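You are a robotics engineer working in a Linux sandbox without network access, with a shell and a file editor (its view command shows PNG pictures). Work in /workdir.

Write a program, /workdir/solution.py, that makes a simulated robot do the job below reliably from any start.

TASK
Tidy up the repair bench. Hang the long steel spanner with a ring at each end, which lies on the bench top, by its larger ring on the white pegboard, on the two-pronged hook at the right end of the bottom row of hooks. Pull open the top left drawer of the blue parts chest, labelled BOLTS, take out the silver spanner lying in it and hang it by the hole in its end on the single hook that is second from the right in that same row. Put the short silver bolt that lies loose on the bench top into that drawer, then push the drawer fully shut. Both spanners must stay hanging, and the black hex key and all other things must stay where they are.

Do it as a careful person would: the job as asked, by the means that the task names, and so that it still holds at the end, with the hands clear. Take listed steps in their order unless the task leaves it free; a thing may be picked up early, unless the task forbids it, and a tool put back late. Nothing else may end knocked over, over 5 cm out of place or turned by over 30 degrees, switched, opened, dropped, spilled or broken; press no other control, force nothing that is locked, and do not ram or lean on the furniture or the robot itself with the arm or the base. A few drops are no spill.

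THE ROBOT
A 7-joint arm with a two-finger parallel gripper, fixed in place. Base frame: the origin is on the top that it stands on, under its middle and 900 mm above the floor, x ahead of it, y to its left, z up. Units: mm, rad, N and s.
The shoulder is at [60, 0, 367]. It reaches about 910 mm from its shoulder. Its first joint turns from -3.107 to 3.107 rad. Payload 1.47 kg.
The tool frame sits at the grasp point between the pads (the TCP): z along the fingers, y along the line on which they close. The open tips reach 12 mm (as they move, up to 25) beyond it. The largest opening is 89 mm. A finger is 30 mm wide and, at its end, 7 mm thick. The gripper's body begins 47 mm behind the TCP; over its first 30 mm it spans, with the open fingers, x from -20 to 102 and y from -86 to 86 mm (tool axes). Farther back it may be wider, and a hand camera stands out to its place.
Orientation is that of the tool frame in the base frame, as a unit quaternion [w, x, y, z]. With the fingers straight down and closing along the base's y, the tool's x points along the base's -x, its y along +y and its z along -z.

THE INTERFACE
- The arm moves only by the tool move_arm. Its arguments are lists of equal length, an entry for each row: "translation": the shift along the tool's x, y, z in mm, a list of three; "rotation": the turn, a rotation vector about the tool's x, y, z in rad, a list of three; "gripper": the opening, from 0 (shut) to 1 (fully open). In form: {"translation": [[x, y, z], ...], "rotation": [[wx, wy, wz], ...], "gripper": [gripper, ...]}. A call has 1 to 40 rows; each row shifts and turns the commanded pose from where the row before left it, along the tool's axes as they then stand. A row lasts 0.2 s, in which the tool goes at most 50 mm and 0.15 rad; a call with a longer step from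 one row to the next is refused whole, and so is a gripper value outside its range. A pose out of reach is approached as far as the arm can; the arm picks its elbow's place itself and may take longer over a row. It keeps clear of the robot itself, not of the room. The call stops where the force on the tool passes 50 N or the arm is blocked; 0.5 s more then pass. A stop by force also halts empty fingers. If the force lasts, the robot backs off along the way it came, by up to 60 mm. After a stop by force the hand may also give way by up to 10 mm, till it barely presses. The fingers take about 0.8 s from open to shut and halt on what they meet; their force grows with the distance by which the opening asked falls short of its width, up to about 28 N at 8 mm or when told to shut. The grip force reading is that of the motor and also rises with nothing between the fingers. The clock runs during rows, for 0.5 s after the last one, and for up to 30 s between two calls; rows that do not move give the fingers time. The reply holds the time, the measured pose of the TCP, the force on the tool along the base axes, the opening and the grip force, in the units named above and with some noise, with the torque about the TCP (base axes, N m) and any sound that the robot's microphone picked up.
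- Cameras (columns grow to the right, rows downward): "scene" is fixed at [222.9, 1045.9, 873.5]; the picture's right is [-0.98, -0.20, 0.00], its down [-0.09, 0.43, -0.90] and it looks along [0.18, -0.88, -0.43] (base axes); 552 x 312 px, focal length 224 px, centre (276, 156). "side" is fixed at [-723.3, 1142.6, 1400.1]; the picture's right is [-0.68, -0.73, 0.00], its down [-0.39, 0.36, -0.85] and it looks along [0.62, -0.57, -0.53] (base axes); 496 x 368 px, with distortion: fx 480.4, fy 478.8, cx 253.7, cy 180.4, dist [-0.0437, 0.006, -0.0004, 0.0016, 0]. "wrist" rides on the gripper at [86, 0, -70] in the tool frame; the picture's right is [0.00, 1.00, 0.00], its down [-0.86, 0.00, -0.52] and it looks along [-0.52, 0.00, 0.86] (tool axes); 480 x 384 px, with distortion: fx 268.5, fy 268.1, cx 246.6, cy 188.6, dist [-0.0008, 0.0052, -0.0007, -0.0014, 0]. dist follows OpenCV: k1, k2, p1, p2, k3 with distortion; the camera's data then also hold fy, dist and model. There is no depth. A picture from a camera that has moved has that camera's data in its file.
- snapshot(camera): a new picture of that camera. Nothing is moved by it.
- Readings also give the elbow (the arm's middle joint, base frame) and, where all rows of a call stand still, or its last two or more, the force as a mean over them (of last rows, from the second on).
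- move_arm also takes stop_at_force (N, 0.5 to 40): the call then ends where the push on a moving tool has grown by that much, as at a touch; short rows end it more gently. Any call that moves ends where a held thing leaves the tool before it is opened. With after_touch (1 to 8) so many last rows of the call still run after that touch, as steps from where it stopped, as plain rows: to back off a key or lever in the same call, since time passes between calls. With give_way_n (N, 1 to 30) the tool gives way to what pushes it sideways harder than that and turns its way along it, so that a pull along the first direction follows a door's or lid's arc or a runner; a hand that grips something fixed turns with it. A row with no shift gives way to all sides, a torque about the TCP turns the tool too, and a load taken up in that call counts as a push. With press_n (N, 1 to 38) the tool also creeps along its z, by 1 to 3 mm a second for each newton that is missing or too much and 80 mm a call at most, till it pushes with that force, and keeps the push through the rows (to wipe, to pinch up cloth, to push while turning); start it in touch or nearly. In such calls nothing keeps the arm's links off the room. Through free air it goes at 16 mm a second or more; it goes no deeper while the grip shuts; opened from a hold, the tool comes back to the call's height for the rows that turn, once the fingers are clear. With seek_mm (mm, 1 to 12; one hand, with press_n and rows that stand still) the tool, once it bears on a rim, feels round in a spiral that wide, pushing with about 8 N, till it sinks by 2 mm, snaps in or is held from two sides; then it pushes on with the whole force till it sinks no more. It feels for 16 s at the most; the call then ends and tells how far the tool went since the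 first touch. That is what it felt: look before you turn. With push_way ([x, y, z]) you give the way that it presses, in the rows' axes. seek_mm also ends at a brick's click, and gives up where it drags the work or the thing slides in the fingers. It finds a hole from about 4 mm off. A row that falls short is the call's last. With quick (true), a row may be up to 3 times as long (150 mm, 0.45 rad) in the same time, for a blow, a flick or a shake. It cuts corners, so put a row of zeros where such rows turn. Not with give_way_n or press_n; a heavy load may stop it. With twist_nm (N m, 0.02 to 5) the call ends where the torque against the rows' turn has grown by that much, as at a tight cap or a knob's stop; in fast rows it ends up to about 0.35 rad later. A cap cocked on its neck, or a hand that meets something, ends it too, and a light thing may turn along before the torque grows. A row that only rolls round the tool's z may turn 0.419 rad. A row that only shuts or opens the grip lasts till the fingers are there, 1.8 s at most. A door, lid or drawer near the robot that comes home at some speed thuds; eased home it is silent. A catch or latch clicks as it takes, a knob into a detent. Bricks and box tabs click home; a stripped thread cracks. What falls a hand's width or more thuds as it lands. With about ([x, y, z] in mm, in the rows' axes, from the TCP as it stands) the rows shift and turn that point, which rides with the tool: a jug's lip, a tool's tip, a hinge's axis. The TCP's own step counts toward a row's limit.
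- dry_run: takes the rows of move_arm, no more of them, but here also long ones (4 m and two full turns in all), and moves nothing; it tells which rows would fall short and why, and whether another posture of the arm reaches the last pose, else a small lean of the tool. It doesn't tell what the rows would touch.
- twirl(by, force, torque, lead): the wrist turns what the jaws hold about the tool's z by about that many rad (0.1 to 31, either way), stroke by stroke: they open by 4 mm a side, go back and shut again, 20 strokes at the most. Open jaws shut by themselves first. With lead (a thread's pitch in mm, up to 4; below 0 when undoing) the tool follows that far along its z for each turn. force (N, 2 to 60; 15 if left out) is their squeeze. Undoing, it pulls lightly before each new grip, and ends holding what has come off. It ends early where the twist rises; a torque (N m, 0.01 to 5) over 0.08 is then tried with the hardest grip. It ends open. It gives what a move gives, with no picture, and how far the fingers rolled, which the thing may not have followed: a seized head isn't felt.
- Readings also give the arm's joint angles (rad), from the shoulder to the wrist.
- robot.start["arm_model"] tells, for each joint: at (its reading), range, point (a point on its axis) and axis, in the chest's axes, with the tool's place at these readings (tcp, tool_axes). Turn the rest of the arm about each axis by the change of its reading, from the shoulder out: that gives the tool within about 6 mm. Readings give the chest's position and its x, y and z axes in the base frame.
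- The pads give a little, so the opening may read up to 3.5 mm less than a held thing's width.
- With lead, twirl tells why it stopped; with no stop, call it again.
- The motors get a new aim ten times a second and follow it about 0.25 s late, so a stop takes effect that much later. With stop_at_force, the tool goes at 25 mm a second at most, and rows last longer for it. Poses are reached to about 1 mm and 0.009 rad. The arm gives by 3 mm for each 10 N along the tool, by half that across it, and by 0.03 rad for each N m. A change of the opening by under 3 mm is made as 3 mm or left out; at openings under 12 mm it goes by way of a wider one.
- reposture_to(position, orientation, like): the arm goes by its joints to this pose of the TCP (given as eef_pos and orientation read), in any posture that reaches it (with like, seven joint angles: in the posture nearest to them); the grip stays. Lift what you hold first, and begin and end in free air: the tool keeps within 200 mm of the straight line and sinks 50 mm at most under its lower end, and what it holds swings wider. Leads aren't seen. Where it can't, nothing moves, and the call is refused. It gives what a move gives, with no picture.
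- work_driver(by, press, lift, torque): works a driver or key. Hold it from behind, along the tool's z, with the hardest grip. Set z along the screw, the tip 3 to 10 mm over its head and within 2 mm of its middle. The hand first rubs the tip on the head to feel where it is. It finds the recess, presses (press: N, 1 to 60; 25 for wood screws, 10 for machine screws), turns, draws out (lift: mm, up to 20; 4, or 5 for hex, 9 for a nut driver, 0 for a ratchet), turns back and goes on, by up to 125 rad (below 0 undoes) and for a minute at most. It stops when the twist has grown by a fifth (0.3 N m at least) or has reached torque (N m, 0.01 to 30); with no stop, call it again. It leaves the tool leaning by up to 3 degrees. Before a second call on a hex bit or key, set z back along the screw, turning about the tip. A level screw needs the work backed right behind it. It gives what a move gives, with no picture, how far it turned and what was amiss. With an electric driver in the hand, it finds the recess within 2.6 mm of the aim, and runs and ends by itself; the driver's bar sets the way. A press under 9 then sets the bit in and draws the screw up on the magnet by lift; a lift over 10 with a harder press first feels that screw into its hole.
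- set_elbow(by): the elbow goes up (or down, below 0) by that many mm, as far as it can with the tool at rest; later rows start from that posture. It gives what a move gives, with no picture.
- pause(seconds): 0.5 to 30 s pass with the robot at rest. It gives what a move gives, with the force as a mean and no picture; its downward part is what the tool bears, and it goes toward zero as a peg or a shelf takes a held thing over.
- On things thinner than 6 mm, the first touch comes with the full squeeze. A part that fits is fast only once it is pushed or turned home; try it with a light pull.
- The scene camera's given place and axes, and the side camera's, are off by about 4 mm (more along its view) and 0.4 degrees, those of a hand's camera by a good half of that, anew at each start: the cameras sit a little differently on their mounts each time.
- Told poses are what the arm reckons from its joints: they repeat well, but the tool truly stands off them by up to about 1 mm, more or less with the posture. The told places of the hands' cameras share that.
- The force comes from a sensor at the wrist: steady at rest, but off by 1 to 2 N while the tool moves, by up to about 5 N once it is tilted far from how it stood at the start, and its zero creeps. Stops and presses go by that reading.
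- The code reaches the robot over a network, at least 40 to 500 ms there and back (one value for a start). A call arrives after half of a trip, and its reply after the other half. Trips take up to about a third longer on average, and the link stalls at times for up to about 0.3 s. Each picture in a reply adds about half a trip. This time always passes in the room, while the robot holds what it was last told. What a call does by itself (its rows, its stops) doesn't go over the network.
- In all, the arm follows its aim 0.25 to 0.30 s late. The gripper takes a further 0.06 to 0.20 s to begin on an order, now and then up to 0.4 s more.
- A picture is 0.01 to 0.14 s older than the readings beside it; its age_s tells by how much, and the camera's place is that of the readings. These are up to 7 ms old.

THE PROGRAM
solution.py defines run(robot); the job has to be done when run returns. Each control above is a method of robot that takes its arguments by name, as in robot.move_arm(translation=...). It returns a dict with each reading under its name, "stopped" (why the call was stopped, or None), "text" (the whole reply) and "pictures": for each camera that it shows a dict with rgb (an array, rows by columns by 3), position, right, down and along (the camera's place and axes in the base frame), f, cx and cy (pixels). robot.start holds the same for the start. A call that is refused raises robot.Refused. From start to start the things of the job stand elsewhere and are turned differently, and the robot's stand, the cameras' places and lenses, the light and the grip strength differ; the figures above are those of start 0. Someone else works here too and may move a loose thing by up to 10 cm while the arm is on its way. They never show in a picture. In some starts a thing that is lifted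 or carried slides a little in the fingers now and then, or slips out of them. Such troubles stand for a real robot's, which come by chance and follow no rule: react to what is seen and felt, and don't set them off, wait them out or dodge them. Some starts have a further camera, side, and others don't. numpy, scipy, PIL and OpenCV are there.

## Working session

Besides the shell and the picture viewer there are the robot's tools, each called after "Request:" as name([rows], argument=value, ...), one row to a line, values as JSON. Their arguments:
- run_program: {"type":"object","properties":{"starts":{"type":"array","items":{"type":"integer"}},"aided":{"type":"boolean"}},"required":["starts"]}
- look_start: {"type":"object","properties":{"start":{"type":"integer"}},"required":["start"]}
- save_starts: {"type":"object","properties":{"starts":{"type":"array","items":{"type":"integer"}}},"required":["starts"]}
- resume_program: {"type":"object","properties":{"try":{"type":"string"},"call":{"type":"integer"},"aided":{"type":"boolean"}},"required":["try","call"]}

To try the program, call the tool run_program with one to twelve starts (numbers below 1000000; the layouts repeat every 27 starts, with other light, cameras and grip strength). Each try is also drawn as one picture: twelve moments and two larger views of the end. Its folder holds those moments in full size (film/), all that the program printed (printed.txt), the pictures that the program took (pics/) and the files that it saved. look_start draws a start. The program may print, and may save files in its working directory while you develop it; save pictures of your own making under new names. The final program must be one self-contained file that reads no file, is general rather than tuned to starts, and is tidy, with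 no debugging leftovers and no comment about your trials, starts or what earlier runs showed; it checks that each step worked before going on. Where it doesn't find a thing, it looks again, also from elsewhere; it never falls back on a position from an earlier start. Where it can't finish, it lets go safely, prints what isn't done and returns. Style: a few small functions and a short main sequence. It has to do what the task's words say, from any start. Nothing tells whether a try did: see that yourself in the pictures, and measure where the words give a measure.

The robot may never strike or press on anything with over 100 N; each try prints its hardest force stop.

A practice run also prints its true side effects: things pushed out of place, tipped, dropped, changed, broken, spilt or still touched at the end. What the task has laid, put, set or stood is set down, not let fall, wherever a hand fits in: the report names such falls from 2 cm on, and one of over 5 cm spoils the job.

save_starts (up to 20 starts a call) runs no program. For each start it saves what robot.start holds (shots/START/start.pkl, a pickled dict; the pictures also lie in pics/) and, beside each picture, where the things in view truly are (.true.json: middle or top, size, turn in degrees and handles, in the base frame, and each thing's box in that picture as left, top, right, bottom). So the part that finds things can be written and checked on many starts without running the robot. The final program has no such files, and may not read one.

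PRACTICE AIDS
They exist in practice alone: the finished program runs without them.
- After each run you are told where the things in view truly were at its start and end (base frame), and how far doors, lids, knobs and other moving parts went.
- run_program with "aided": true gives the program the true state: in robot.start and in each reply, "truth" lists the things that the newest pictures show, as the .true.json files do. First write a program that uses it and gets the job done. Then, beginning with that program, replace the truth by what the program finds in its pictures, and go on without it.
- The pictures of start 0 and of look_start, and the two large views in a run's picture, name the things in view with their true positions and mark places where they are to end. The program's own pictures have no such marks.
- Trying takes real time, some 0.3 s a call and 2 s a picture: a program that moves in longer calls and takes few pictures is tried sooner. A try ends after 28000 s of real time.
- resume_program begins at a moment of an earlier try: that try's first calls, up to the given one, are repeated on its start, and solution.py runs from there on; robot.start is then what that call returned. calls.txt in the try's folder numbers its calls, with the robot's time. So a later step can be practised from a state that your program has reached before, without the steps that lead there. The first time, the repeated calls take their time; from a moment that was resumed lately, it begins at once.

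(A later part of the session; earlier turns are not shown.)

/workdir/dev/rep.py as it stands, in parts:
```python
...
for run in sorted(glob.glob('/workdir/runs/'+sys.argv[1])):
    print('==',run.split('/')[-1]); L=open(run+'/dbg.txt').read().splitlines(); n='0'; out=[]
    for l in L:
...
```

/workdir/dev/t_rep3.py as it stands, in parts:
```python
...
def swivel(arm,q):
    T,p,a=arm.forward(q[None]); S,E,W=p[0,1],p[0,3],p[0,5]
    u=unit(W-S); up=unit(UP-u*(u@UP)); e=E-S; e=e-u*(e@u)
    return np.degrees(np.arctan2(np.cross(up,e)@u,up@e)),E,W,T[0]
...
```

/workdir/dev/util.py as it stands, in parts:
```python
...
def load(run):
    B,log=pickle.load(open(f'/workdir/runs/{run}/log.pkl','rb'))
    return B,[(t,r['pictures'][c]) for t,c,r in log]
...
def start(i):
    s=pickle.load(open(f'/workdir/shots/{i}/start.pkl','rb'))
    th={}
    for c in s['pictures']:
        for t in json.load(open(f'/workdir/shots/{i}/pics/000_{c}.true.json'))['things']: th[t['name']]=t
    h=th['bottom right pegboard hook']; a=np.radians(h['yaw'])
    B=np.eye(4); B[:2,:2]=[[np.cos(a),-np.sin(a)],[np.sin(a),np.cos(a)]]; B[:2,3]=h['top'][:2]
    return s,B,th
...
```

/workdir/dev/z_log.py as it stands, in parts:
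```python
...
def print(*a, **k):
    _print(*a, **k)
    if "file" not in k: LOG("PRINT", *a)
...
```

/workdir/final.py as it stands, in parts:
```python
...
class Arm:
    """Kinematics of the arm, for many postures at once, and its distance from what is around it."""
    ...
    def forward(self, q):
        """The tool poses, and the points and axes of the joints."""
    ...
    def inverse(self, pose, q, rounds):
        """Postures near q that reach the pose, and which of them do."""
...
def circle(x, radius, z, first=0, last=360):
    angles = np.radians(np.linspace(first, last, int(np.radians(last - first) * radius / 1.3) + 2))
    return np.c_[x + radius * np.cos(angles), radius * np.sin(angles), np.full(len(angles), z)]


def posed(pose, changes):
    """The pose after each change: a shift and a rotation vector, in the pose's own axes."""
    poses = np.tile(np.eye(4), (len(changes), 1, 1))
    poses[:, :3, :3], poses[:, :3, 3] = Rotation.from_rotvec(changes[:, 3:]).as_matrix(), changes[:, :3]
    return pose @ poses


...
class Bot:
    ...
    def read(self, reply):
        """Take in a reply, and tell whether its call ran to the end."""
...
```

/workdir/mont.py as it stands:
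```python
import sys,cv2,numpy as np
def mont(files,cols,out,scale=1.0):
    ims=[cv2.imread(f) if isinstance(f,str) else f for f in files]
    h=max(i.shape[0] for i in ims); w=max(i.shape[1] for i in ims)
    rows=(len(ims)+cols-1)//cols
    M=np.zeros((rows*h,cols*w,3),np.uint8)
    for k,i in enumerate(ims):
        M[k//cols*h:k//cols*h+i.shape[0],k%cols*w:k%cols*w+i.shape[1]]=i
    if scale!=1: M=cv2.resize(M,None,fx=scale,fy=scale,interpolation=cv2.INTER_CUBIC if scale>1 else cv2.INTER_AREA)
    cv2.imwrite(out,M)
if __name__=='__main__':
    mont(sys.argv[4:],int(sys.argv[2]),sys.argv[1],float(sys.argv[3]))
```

View /workdir/v/a.png

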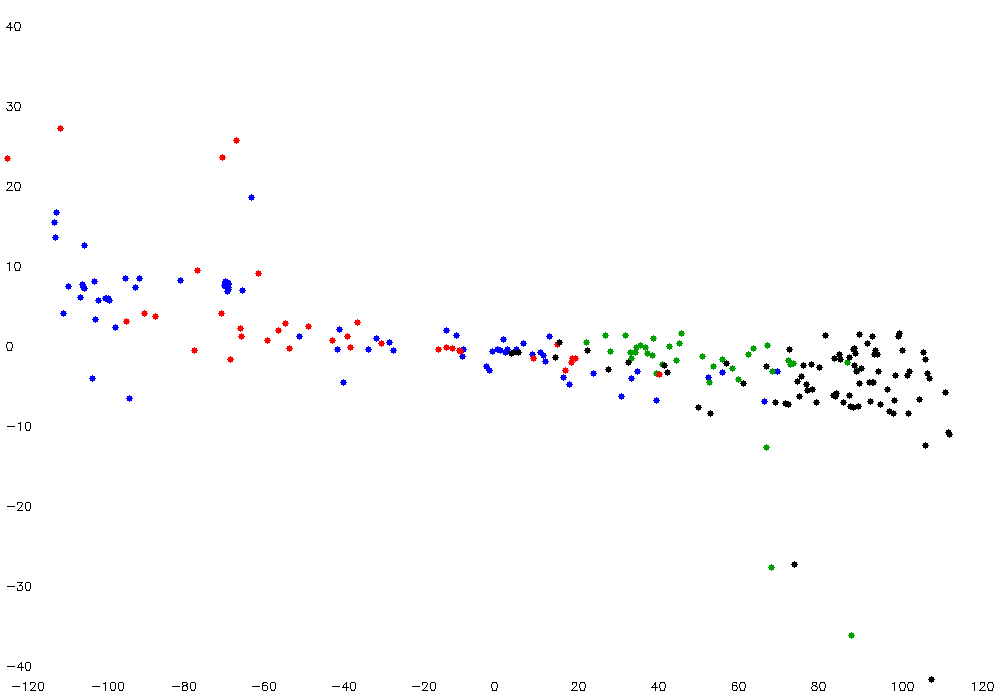

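```bash
cd /workdir && cat > dev/t_rep4.py <<'E'
exec(open('/workdir/dev/t_rep3.py').read().split('rows=[]')[0])
rows=[]
for run in sorted(glob.glob('/workdir/runs/012_*')):
    s=pickle.load(open(f"/workdir/shots/{run.split('start')[1]}/start.pkl",'rb')); arm=Arm(s); arm.low[[3,5]]=-.05,-1.6
    S=pickle.load(open(f'{run}/log.pkl','rb')); prev=None
    for n,name,who,k,r,O,dr,th,held in S['calls']:
        if name=='reposture_to' and prev is not None and not r['stopped']:
            q=np.array(r['joint angles']); like=np.array(k['like']); q0=np.array(prev['joint angles'])
            T=arm.forward(like[None])[0][0]
            m=arm.inverse(T,q0[None],60)[0][0]
            sw=[swivel(arm,x)[0] for x in (q0,like,m,q)]
            rows.append((run[-1],n,*sw,like,q-like))
        prev=r
rows.sort(key=lambda r:-abs(r[3]-r[4]))
for r in rows[:16]: print(r[0],r[1],'from %.0f like %.0f minnorm %.0f got %.0f'%r[2:6],r[6],r[7])
print()
rows.sort(key=lambda r:-abs(r[3]-r[5]))
for r in rows[:16]: print(r[0],r[1],'from %.0f like %.0f minnorm %.0f got %.0f'%r[2:6],r[6],r[7])
E
python dev/t_rep4.py
```

```text
0 150 from -38 like -105 minnorm -52 got -98 [-1.37 -1.44  0.76  2.13  1.32  1.83 -1.81] [ 0.07  0.07  0.03  0.01 -0.06 -0.09  0.02]
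0 2 from 66 like -11 minnorm 27 got -9 [ 1.4   0.19 -1.    1.75  0.48  1.45 -2.07] [-0.11 -0.02  0.12 -0.01 -0.03 -0.    0.02]
4 202 from 89 like 77 minnorm 40 got 72 [ 1.05 -1.35 -0.45  2.59 -0.9   2.45  0.39] [-0.08  0.03  0.02  0.01 -0.   -0.06 -0.06]
3 7 from -10 like -36 minnorm -4 got -32 [ 1.45  0.62 -1.44  2.47  0.91  0.82 -2.26] [-0.01 -0.06  0.02  0.01 -0.06 -0.04  0.04]
0 103 from -27 like -31 minnorm 0 got -30 [-1.1  -0.4   1.44  1.61  1.    1.26  1.9 ] [ 0.02  0.02 -0.    0.01 -0.02 -0.02  0.  ]
4 179 from 104 like 112 minnorm 143 got 102 [ 0.95 -1.67 -0.74  2.43 -0.59  1.99 -1.  ] [-0.14  0.12 -0.02  0.02  0.06 -0.09 -0.13]
0 104 from -30 like -93 minnorm -62 got -99 [-1.43 -1.27  0.78  2.1   0.78  2.15  2.72] [-0.07 -0.06 -0.02 -0.01  0.03  0.06 -0.06]
4 196 from 104 like 112 minnorm 142 got 102 [ 0.96 -1.67 -0.74  2.43 -0.59  2.   -1.  ] [-0.14  0.12 -0.03  0.02  0.06 -0.09 -0.13]
3 109 from -53 like -89 minnorm -60 got -84 [-1.99 -1.25  1.08  1.87  0.69  1.64  0.28] [ 0.03  0.06  0.03  0.   -0.05 -0.04  0.04]
4 188 from 69 like 88 minnorm 59 got 81 [ 1.17 -1.52 -0.65  2.73 -1.04  2.04  1.33] [-0.09  0.07  0.01  0.01  0.03 -0.09 -0.05]
4 172 from 88 like 88 minnorm 60 got 81 [ 1.38 -1.59 -0.78  2.85 -1.14  1.91  1.86] [-0.09  0.08  0.02  0.01  0.03 -0.11 -0.05]
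4 189 from 81 like 97 minnorm 69 got 90 [ 1.49 -1.7  -0.79  2.84 -1.18  2.04  1.91] [-0.1   0.09  0.    0.01  0.03 -0.11 -0.05]
0 149 from -27 like -40 minnorm -13 got -38 [-1.21 -0.64  1.62  1.99  1.04  1.09 -1.89] [ 0.    0.04  0.02  0.01 -0.04 -0.04  0.02]
3 99 from -37 like -53 minnorm -25 got -52 [-2.06 -0.97  1.86  1.97  1.08  1.12  0.61] [-0.    0.    0.    0.   -0.01 -0.    0.01]
2 52 from 35 like 41 minnorm 13 got 39 [ 1.11 -0.58 -1.53  1.68 -0.59  1.23  0.72] [-0.    0.02 -0.02  0.    0.03 -0.02 -0.02]
4 69 from 47 like 57 minnorm 29 got 55 [ 0.65 -0.93 -0.89  2.33  0.15  0.8   0.41] [-0.03  0.02  0.01  0.    0.04  0.   -0.03]

0 133 from -91 like -87 minnorm -96 got -39 [-1.24 -1.2   1.13  1.75 -0.41  0.95  0.22] [ 0.22  0.66  0.36 -0.07 -0.78  0.46  0.39]
4 54 from 94 like 108 minnorm 107 got 67 [ 1.07 -1.67 -1.03  2.23 -0.77  0.94  0.85] [-0.34  0.62 -0.06  0.05  0.94 -0.21 -0.68]
2 23 from 64 like 88 minnorm 94 got 52 [ 1.36 -1.18 -1.24  1.45  0.14  1.03 -0.65] [-0.06  0.44 -0.41 -0.05  0.66  0.2  -0.34]
3 19 from -82 like -110 minnorm -106 got -82 [ 1.06  1.56 -2.24  2.03  0.74  0.9  -0.33] [ 0.27 -0.37  0.11  0.04 -0.62 -0.18  0.42]
2 80 from 62 like 68 minnorm 92 got 41 [ 0.71 -1.03 -1.19  2.11  0.61  0.82 -0.98] [-0.19  0.41 -0.06 -0.05  0.45  0.31 -0.26]
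4 68 from 91 like 74 minnorm 70 got 47 [ 0.81 -1.16 -0.86  2.34  0.05  0.69 -0.18] [-0.37  0.32  0.15 -0.04  0.62  0.16 -0.45]
3 83 from -45 like -66 minnorm -53 got -40 [-1.88 -0.96  1.31  1.83 -0.83  0.81  0.69] [ 0.07  0.38  0.21 -0.05 -0.41  0.31  0.17]
3 82 from -63 like -69 minnorm -86 got -45 [-1.5  -1.03  1.1   2.07 -0.44  0.92 -0.06] [ 0.22  0.35  0.01 -0.04 -0.41  0.22  0.28]
3 20 from -82 like -123 minnorm -99 got -99 [ 0.82  1.71 -2.38  2.05  0.89  0.81  0.27] [ 0.27 -0.29  0.14  0.05 -0.57 -0.22  0.37]
0 134 from -39 like -62 minnorm -42 got -43 [-1.37 -0.92  1.5   1.63 -0.9   1.    0.8 ] [-0.02  0.25  0.24 -0.03 -0.29  0.21  0.1 ]
0 232 from -91 like -111 minnorm -98 got -94 [-1.51 -1.49  0.52  2.32  1.03  2.24 -1.74] [ 0.24  0.14  0.03  0.03 -0.08 -0.21  0.13]
0 167 from -92 like -111 minnorm -99 got -95 [-1.5  -1.5   0.53  2.33  1.05  2.24 -1.74] [ 0.23  0.13  0.03  0.03 -0.07 -0.21  0.12]
0 189 from -91 like -111 minnorm -99 got -97 [-1.49 -1.49  0.52  2.33  1.03  2.24 -1.71] [ 0.19  0.12  0.03  0.02 -0.06 -0.17  0.1 ]
0 213 from -107 like -104 minnorm -98 got -91 [-1.55 -1.38  0.45  2.29  0.94  2.22 -1.7 ] [ 0.19  0.09  0.01  0.02 -0.05 -0.15  0.11]
2 81 from 41 like 67 minnorm 60 got 54 [ 0.45 -1.11 -0.87  2.43  1.33  0.91 -1.87] [-0.16  0.16  0.03 -0.01  0.12  0.19 -0.03]
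4 146 from 65 like 106 minnorm 96 got 94 [ 0.48 -1.66 -0.59  2.66 -0.48  1.76 -0.54] [-0.19  0.11  0.02  0.02  0.1  -0.09 -0.16]
```

```bash
cd /workdir && cat > dev/t_rep5.py <<'E'
exec(open('/workdir/dev/t_rep3.py').read().split('rows=[]')[0])
rows=[]
for run in sorted(glob.glob('/workdir/runs/012_*')):
    s=pickle.load(open(f"/workdir/shots/{run.split('start')[1]}/start.pkl",'rb')); arm=Arm(s); arm.low[[3,5]]=-.05,-1.6
    S=pickle.load(open(f'{run}/log.pkl','rb')); prev=None
    for n,name,who,k,r,O,dr,th,held in S['calls']:
        if name=='move_arm' and prev is not None and not r['stopped'] and len(k['translation'])>3:
            q=np.array(r['joint angles']); q0=np.array(prev['joint angles']); m=q0[None]; T=arm.forward(m)[0][0]
            for t,w in zip(k['translation'],k['rotation']):
                T=posed(T,np.r_[t,w][None])[0]; m=arm.inverse(T,m,6)[0]
            m=m[0]; sw=[swivel(arm,x)[0] for x in (q0,m,q)]
            rows.append((run[-1],n,who,len(k['translation']),*sw,np.abs(m-q0).max(),q0,q-m))
        prev=r
rows.sort(key=lambda r:-np.abs(r[-1]).max())
for r in rows[:22]: print(*r[:4],'from %.0f minnorm %.0f got %.0f move %.2f'%r[4:8],r[8],r[9])
print(len(rows),np.percentile([np.abs(r[-1]).max() for r in rows],[50,75,90]))
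E
python dev/t_rep5.py
```

```text
0 140 move<go 6 from -48 minnorm 123 got -62 move 0.76 [-2.09 -0.68  2.14  0.44 -0.31  1.61  0.51] [ 1.48  0.46 -0.77  1.35 -0.12 -1.3   0.51]
0 139 move<go 17 from -32 minnorm 129 got -48 move 1.56 [-1.34 -0.43  1.77  1.38 -1.17  1.19  1.02] [ 0.45  0.03 -0.05  0.22 -0.7  -0.35  0.2 ]
0 119 move<follow 6 from -105 minnorm -100 got -109 move 0.51 [-1.3  -1.41  0.62  2.2   0.72  2.04  0.61] [-0.13 -0.06 -0.01 -0.02  0.05  0.09 -0.09]
3 90 move<lower_onto_hook 40 from -30 minnorm -55 got -53 move 0.37 [-2.49 -0.37  1.89  1.1  -0.38  1.11  0.61] [ 0.03  0.02 -0.01  0.04 -0.07 -0.04  0.06]
0 124 move<go 9 from -118 minnorm -114 got -109 move 0.26 [-1.18 -1.65  0.48  2.5   0.89  1.95 -0.72] [ 0.06  0.05  0.01  0.01 -0.03 -0.06  0.02]
3 58 move<go 9 from -53 minnorm -52 got -57 move 0.26 [-1.78 -0.87  0.73  2.22  0.52  1.71  2.92] [-0.06 -0.05  0.02 -0.01  0.04  0.04 -0.04]
0 130 move<go 14 from -110 minnorm -94 got -98 move 0.53 [-1.07 -1.84  0.87  2.76  1.25  1.81 -0.69] [-0.05 -0.04 -0.01 -0.    0.03  0.05 -0.03]
2 29 move<lower_onto_hook 40 from 33 minnorm 42 got 40 move 0.51 [ 1.38 -0.33 -1.69  1.04  0.29  1.54 -0.58] [ 0.    0.03 -0.03 -0.01  0.04  0.03 -0.02]
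2 27 move<go 15 from 49 minnorm 32 got 33 move 0.66 [ 0.79 -0.64 -1.21  1.68  0.94  1.23 -0.94] [-0.04 -0.    0.04  0.02 -0.   -0.01  0.  ]
3 88 move<go 16 from -47 minnorm -29 got -30 move 1.03 [-1.93 -0.65  1.34  1.77 -1.43  0.84  1.38] [ 0.02 -0.02 -0.04  0.    0.02 -0.01 -0.01]
0 37 move<go 14 from -2 minnorm 5 got 5 move 0.92 [ 0.86 -0.66  0.03  2.14 -1.36  1.67  1.51] [-0.03 -0.    0.03  0.    0.   -0.   -0.01]
2 88 move<lower_onto_hook 14 from 51 minnorm 54 got 53 move 0.52 [ 0.15 -1.   -0.54  2.44  1.1   0.94 -1.54] [-0.03  0.01  0.01 -0.    0.01  0.02  0.01]
2 130 move<go 8 from 67 minnorm 69 got 68 move 0.24 [ 1.36 -1.14 -1.69  1.59 -0.49  1.14  1.94] [-0.02  0.01 -0.    0.03  0.01 -0.03 -0.  ]
4 55 move<follow 12 from 67 minnorm 87 got 87 move 0.56 [ 0.73 -1.05 -1.09  2.28  0.17  0.73  0.17] [-0.01  0.01  0.    0.    0.03 -0.01 -0.02]
4 57 move<go 8 from 87 minnorm 83 got 83 move 0.29 [ 1.09 -1.3  -0.91  2.25  0.05  0.48 -0.41] [ 0.01 -0.01 -0.    0.   -0.03  0.    0.01]
2 25 move<go 8 from 52 minnorm 48 got 49 move 0.52 [ 1.3  -0.74 -1.64  1.4   0.8   1.23 -0.99] [ 0.01 -0.02  0.   -0.   -0.03 -0.01  0.02]
2 49 move<go 8 from 32 minnorm 34 got 35 move 0.33 [ 1.48 -0.73 -2.27  1.46  0.16  1.25  1.38] [-0.02 -0.    0.02  0.01 -0.01 -0.    0.01]
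0 58 move<go 8 from 13 minnorm 8 got 7 move 0.26 [ 1.59 -0.54 -0.36  2.64 -0.77  1.49 -0.77] [-0.02 -0.    0.02  0.    0.   -0.01 -0.01]
2 46 move<slide_drawer 9 from 29 minnorm 30 got 31 move 0.18 [ 1.62 -0.66 -2.25  1.61  0.23  1.07  1.49] [-0.02 -0.01  0.02  0.   -0.02 -0.    0.01]
0 190 move<follow 6 from -97 minnorm -101 got -100 move 0.11 [-1.29 -1.38  0.55  2.35  0.97  2.06 -1.61] [ 0.02  0.   -0.    0.01 -0.   -0.02  0.01]
0 15 move<go 10 from -19 minnorm -11 got -10 move 0.57 [ 1.44  0.63 -0.56  2.32  1.22  0.57 -2.54] [-0.02 -0.01  0.02 -0.   -0.01 -0.    0.01]
4 75 move<slide_drawer 5 from 19 minnorm 15 got 16 move 0.12 [ 0.37 -0.36 -0.95  2.39  0.52  0.88  1.47] [ 0.02 -0.01 -0.02  0.   -0.01 -0.    0.01]
139 [0.01 0.01 0.03]
```

```bash
cd /workdir && cat > dev/t_rep6.py <<'E'
exec(open('/workdir/dev/t_rep3.py').read().split('rows=[]')[0])
rows=[]
for run in sorted(glob.glob('/workdir/runs/012_*')):
    s=pickle.load(open(f"/workdir/shots/{run.split('start')[1]}/start.pkl",'rb')); arm=Arm(s); arm.low[[3,5]]=-.05,-1.6
    S=pickle.load(open(f'{run}/log.pkl','rb')); prev=None
    for n,name,who,k,r,O,dr,th,held in S['calls']:
        if name=='reposture_to' and prev is not None and not r['stopped']:
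            q=np.array(r['joint angles']); like=np.array(k['like'])
            a,E,W,T=swivel(arm,like); b,E2,_,_=swivel(arm,q)
            rows.append((abs(a),E[2]-T[2,3],-T[2,2],abs(a)-abs(b),E2[2]-T[2,3],E[2]-W[2],like[5]))
        prev=r
    for l in open(run+'/dbg.txt'):
        if l.startswith('REFUSED'):
            like=np.array(eval(l.split('moved')[1])); a,E,W,T=swivel(arm,like); rows.append((abs(a),E[2]-T[2,3],-T[2,2],99,0,E[2]-W[2],like[5]))
im=np.full((500,1500,3),255,np.uint8)
for r in rows:
    col=(255,0,255) if r[3]==99 else (0,0,255) if r[3]>15 else (0,160,255) if r[3]>6 else (120,120,120)
    for j,y in enumerate((300-r[1]*.5,450-r[2]*400,100-r[5])):
        cv2.circle(im,(int(20+500*j+r[0]*3.4),int(y)),3,col,-1)
for j in range(3):
  for x in range(0,141,20): cv2.putText(im,str(x),(int(15+500*j+x*3.4),495),0,.4,(0,0,0))
for y in range(-300,601,100): cv2.putText(im,str(y),(0,int(300-y*.5)),0,.4,(0,0,0))
cv2.imwrite('v/a.png',im)
print(np.array([r for r in rows if 15<r[3]<99]))
E
python dev/t_rep6.py
```

```text
[[  87.07 -204.25   -0.15   47.87  -77.57 -145.26    0.95]
 [  62.16  -98.8    -0.22   19.01  -54.44  -53.65    1.  ]
 [ 111.39  -11.86    0.95   15.97   23.69 -247.54    2.24]
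 [ 110.77  -10.53    0.95   17.17   27.68 -247.4     2.24]
 [  87.76 -176.41    0.     35.63  -89.64 -145.52    1.03]
 [  67.95  -49.72    0.01   27.14   32.13  -50.84    0.82]
 [ 109.91 -219.52    0.24   27.66 -120.99 -210.32    0.9 ]
 [ 123.18 -328.23   -0.     23.95 -249.38 -254.92    0.81]
 [  69.47  -62.58    0.15   24.1     8.54  -81.37    0.92]
 [  65.95 -101.22   -0.17   26.15  -34.38  -66.13    0.81]
 [ 107.95 -155.48    0.34   41.13   12.4  -176.51    0.94]
 [  73.52  -76.93    0.31   26.86    0.26 -106.36    0.69]]
```

View /workdir/v/a.png

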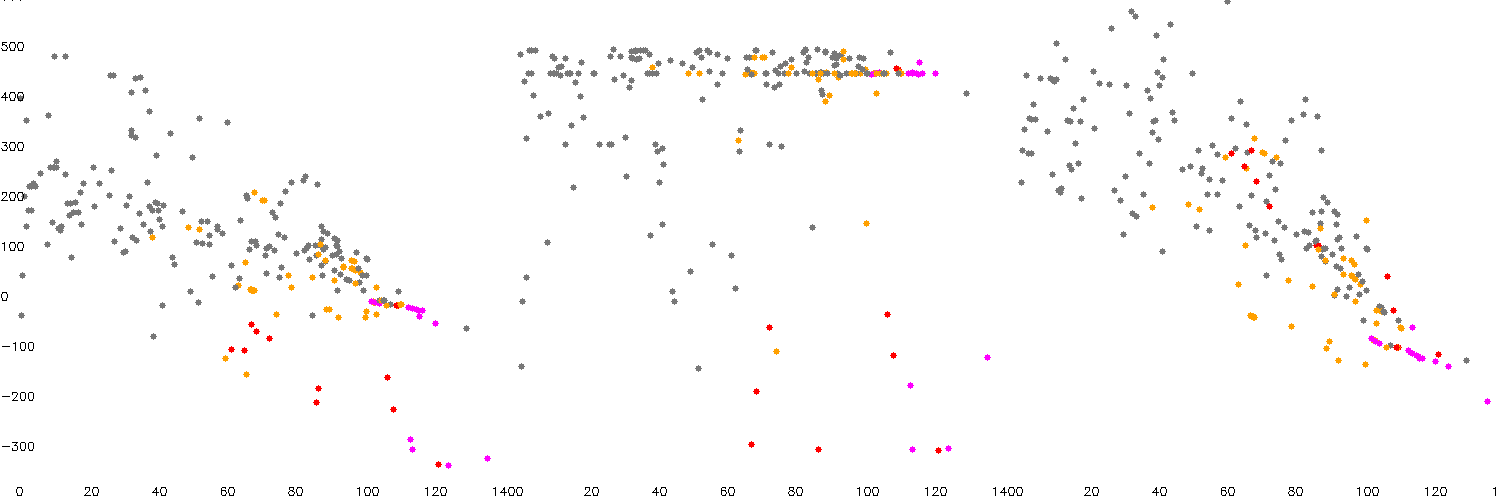

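```bash
cd /workdir && cat dev/showfits.py dev/crops.py; grep -n "see_hold" runs/012_start3/dbg.txt | cut -c1-150 | tail -16
```

```text
import sys,pickle,glob,cv2,numpy as np
sys.path.insert(0,'/workdir')
from mont import mont
run=glob.glob('/workdir/runs/'+sys.argv[1]+'*')[0] if '_' not in sys.argv[1] else '/workdir/runs/'+sys.argv[1]
S=pickle.load(open(run+'/log.pkl','rb')); ims=[]; s=float(sys.argv[3])
for a in sys.argv[4:]:
    k,_,j=a.partition('.'); who,sc,vs=S['fits'][int(k)]; rgb,uv=vs[int(j or -1)]
    im=cv2.resize(np.ascontiguousarray(rgb[:,:,::-1]),None,fx=s,fy=s,interpolation=cv2.INTER_CUBIC)
    for p in uv[:,0]: cv2.circle(im,tuple(np.int32(((p+.5)*s-.5)*8)),6,(0,255,0),-1,cv2.LINE_AA,3)
    cv2.putText(im,f'{a} {who} {sc:.2f}',(5,15),0,.5,(0,0,255),1); ims.append(im)
mont(ims,int(sys.argv[2]),'/workdir/v/a.png')
"""crops.py cols scale halfsize run:fit ..."""
import sys,pickle,cv2,numpy as np
sys.path.insert(0,'/workdir')
from mont import mont
ims=[]; s=float(sys.argv[2]); h=int(sys.argv[3]); L={}
for a in sys.argv[4:]:
    run,k=a.split(':'); k,_,j=k.partition('.')
    S=L.setdefault(run,None) or pickle.load(open(f'/workdir/runs/{run}/log.pkl','rb')); L[run]=S
    who,sc,vs=S['fits'][int(k)]; rgb,uv=vs[int(j or -1)]; c=np.int32(uv.mean((0,1)))
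    rgb=np.pad(rgb,((h+200,h+200),(h+200,h+200),(0,0)))[c[1]+200:c[1]+200+2*h,c[0]+200:c[0]+200+2*h]
    im=cv2.resize(np.ascontiguousarray(rgb[:,:,::-1]),None,fx=s,fy=s,interpolation=cv2.INTER_CUBIC)
    for p in uv[:,0]-c+h: cv2.circle(im,tuple(np.int32(((p+.5)*s-.5)*8)),8,(0,255,0),-1,cv2.LINE_AA,3)
    cv2.putText(im,f'{a} {sc:.2f}',(5,15),0,.5,(0,0,255),1); ims.append(im)
mont(ims,int(sys.argv[1]),'/workdir/v/a.png')
36:   FIT#8 see_hold<see_hold score 0.96 at [-0.2  0.5 22.7] yaw -0.4 d [-0.2 -0.5 -0.2] [-2.8 -2.3  0.3]
37:   FIT#9 see_hold<see_hold score 0.73 at [13.   1.1 25.4] yaw -2.0 d [13.  -1.1 -2.9] [-3.   0.3  2. ]
38:   FIT#10 see_hold<see_hold score 0.17 at [-3.   1.9 20.3] yaw 3.0 d [-3.  -1.9  2.2] [-2.7  2.8 -3. ]
43:   FIT#11 see_hold<see_hold score 1.00 at [-0.1  1.  19.4] yaw -0.8 d [ 0.  -0.7  3.2] [-0.8  4.4  0.7]
44:   FIT#12 see_hold<see_hold score 0.81 at [11.8  0.8 24.5] yaw -0.7 d [11.7 -0.2 -2.2] [ 2.5 14.9  0.7]
45:   FIT#13 see_hold<see_hold score 0.16 at [-2.6  0.6 25.2] yaw 0.0 d [-2.8 -0.  -2.3] [-3.  14.9  0.7]
51:   FIT#15 see_hold<see_hold score 0.99 at [-3.4 -0.8 18.4] yaw 0.9 d [-3.5  1.8  1. ] [ 2.2  2.2 -1.6]
52:   FIT#16 see_hold<see_hold score 1.00 at [12.7 -0.3 17.6] yaw 0.9 d [12.6  1.   2.4] [ 2.8  5.4 -1.4]
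53:   FIT#17 see_hold<see_hold score 0.07 at [-5.7  3.2 21.9] yaw 3.3 d [-5.7 -1.9 -2.7] [-0.5 14.9 -3. ]
146:   FIT#32 see_hold<see_hold score 0.56 at [ 2.1  1.1 31.6] yaw 0.9 d [-1.1 -1.1 -3.2] [ 3.  -2.7 -0.7]
147:   FIT#33 see_hold<see_hold score 0.41 at [13.6  0.6 36.6] yaw 3.4 d [11.5 -0.6 -3.1] [-2.7 10.9 -2.5]
153:   FIT#34 see_hold<see_hold score 0.63 at [-0.4  0.6 31.4] yaw -0.3 d [-3.9  0.4 -0.7] [-3.   5.1  0.9]
154:   FIT#35 see_hold<see_hold score 0.55 at [13.5  0.9 39.4] yaw -1.4 d [12.   0.2 -3.1] [ 2.5 -0.2  2.2]
161:   FIT#37 see_hold<see_hold score 0.98 at [ 4.1  0.2 37.3] yaw 0.4 d [ 1.1  0.4 -3.3] [ 2.9 -9.9 -0.3]
162:   FIT#38 see_hold<see_hold score 0.48 at [16.7 -0.  38.8] yaw 2.7 d [13.   0.6  1. ] [-3.  -7.4 -3. ]
```

```bash
cd /workdir && python dev/crops.py 4 1.6 110 012_start3:8 012_start3:11 012_start3:15 012_start3:16 012_start3:32 012_start3:34 012_start3:37 012_start0:48 012_start0:49 012_start2:33 012_start2:36 012_start2:40; grep -n "see_hold" runs/012_start2/dbg.txt | cut -c1-100 | tail -9
```

```text
143:   FIT#32 see_hold<see_hold score 0.72 at [ 4.7  0.6 25.7] yaw 1.7 d [-2.2 -0.6  3.2] [-2.8  5. 
144:   FIT#33 see_hold<see_hold score 0.57 at [13.7  1.3 36.8] yaw 0.5 d [10.6 -1.3 -3.2] [-2.9 -0.2
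145:   FIT#34 see_hold<see_hold score 0.20 at [15.9  1.9 36.3] yaw -0.1 d [12.4 -1.9 -1.9] [ 1.6  7.
151:   FIT#35 see_hold<see_hold score 0.79 at [ 7.9  1.  26.4] yaw 2.2 d [ 0.  -0.4  0.9] [ 1.6 -2.2
152:   FIT#36 see_hold<see_hold score 0.55 at [19.2  2.7 32.5] yaw -1.5 d [12.9 -1.7  1. ] [-0.5 -3.
153:   FIT#37 see_hold<see_hold score 0.20 at [18.3 -0.4 33.5] yaw -2.7 d [12.5  1.4 -0.1] [ -3.  -1
160:   FIT#39 see_hold<see_hold score 0.85 at [ 4.6  1.1 27.9] yaw 1.1 d [-0.7 -0.1 -2.8] [ 3.  -2.6
161:   FIT#40 see_hold<see_hold score 0.56 at [19.6  1.4 28.7] yaw 1.1 d [13.  -0.   3.2] [-2.6 -2.8
162:   FIT#41 see_hold<see_hold score 0.11 at [ 2.4  2.3 20.1] yaw 6.2 d [-6.1 -1.6  3.2] [ 1.7 11.1
```

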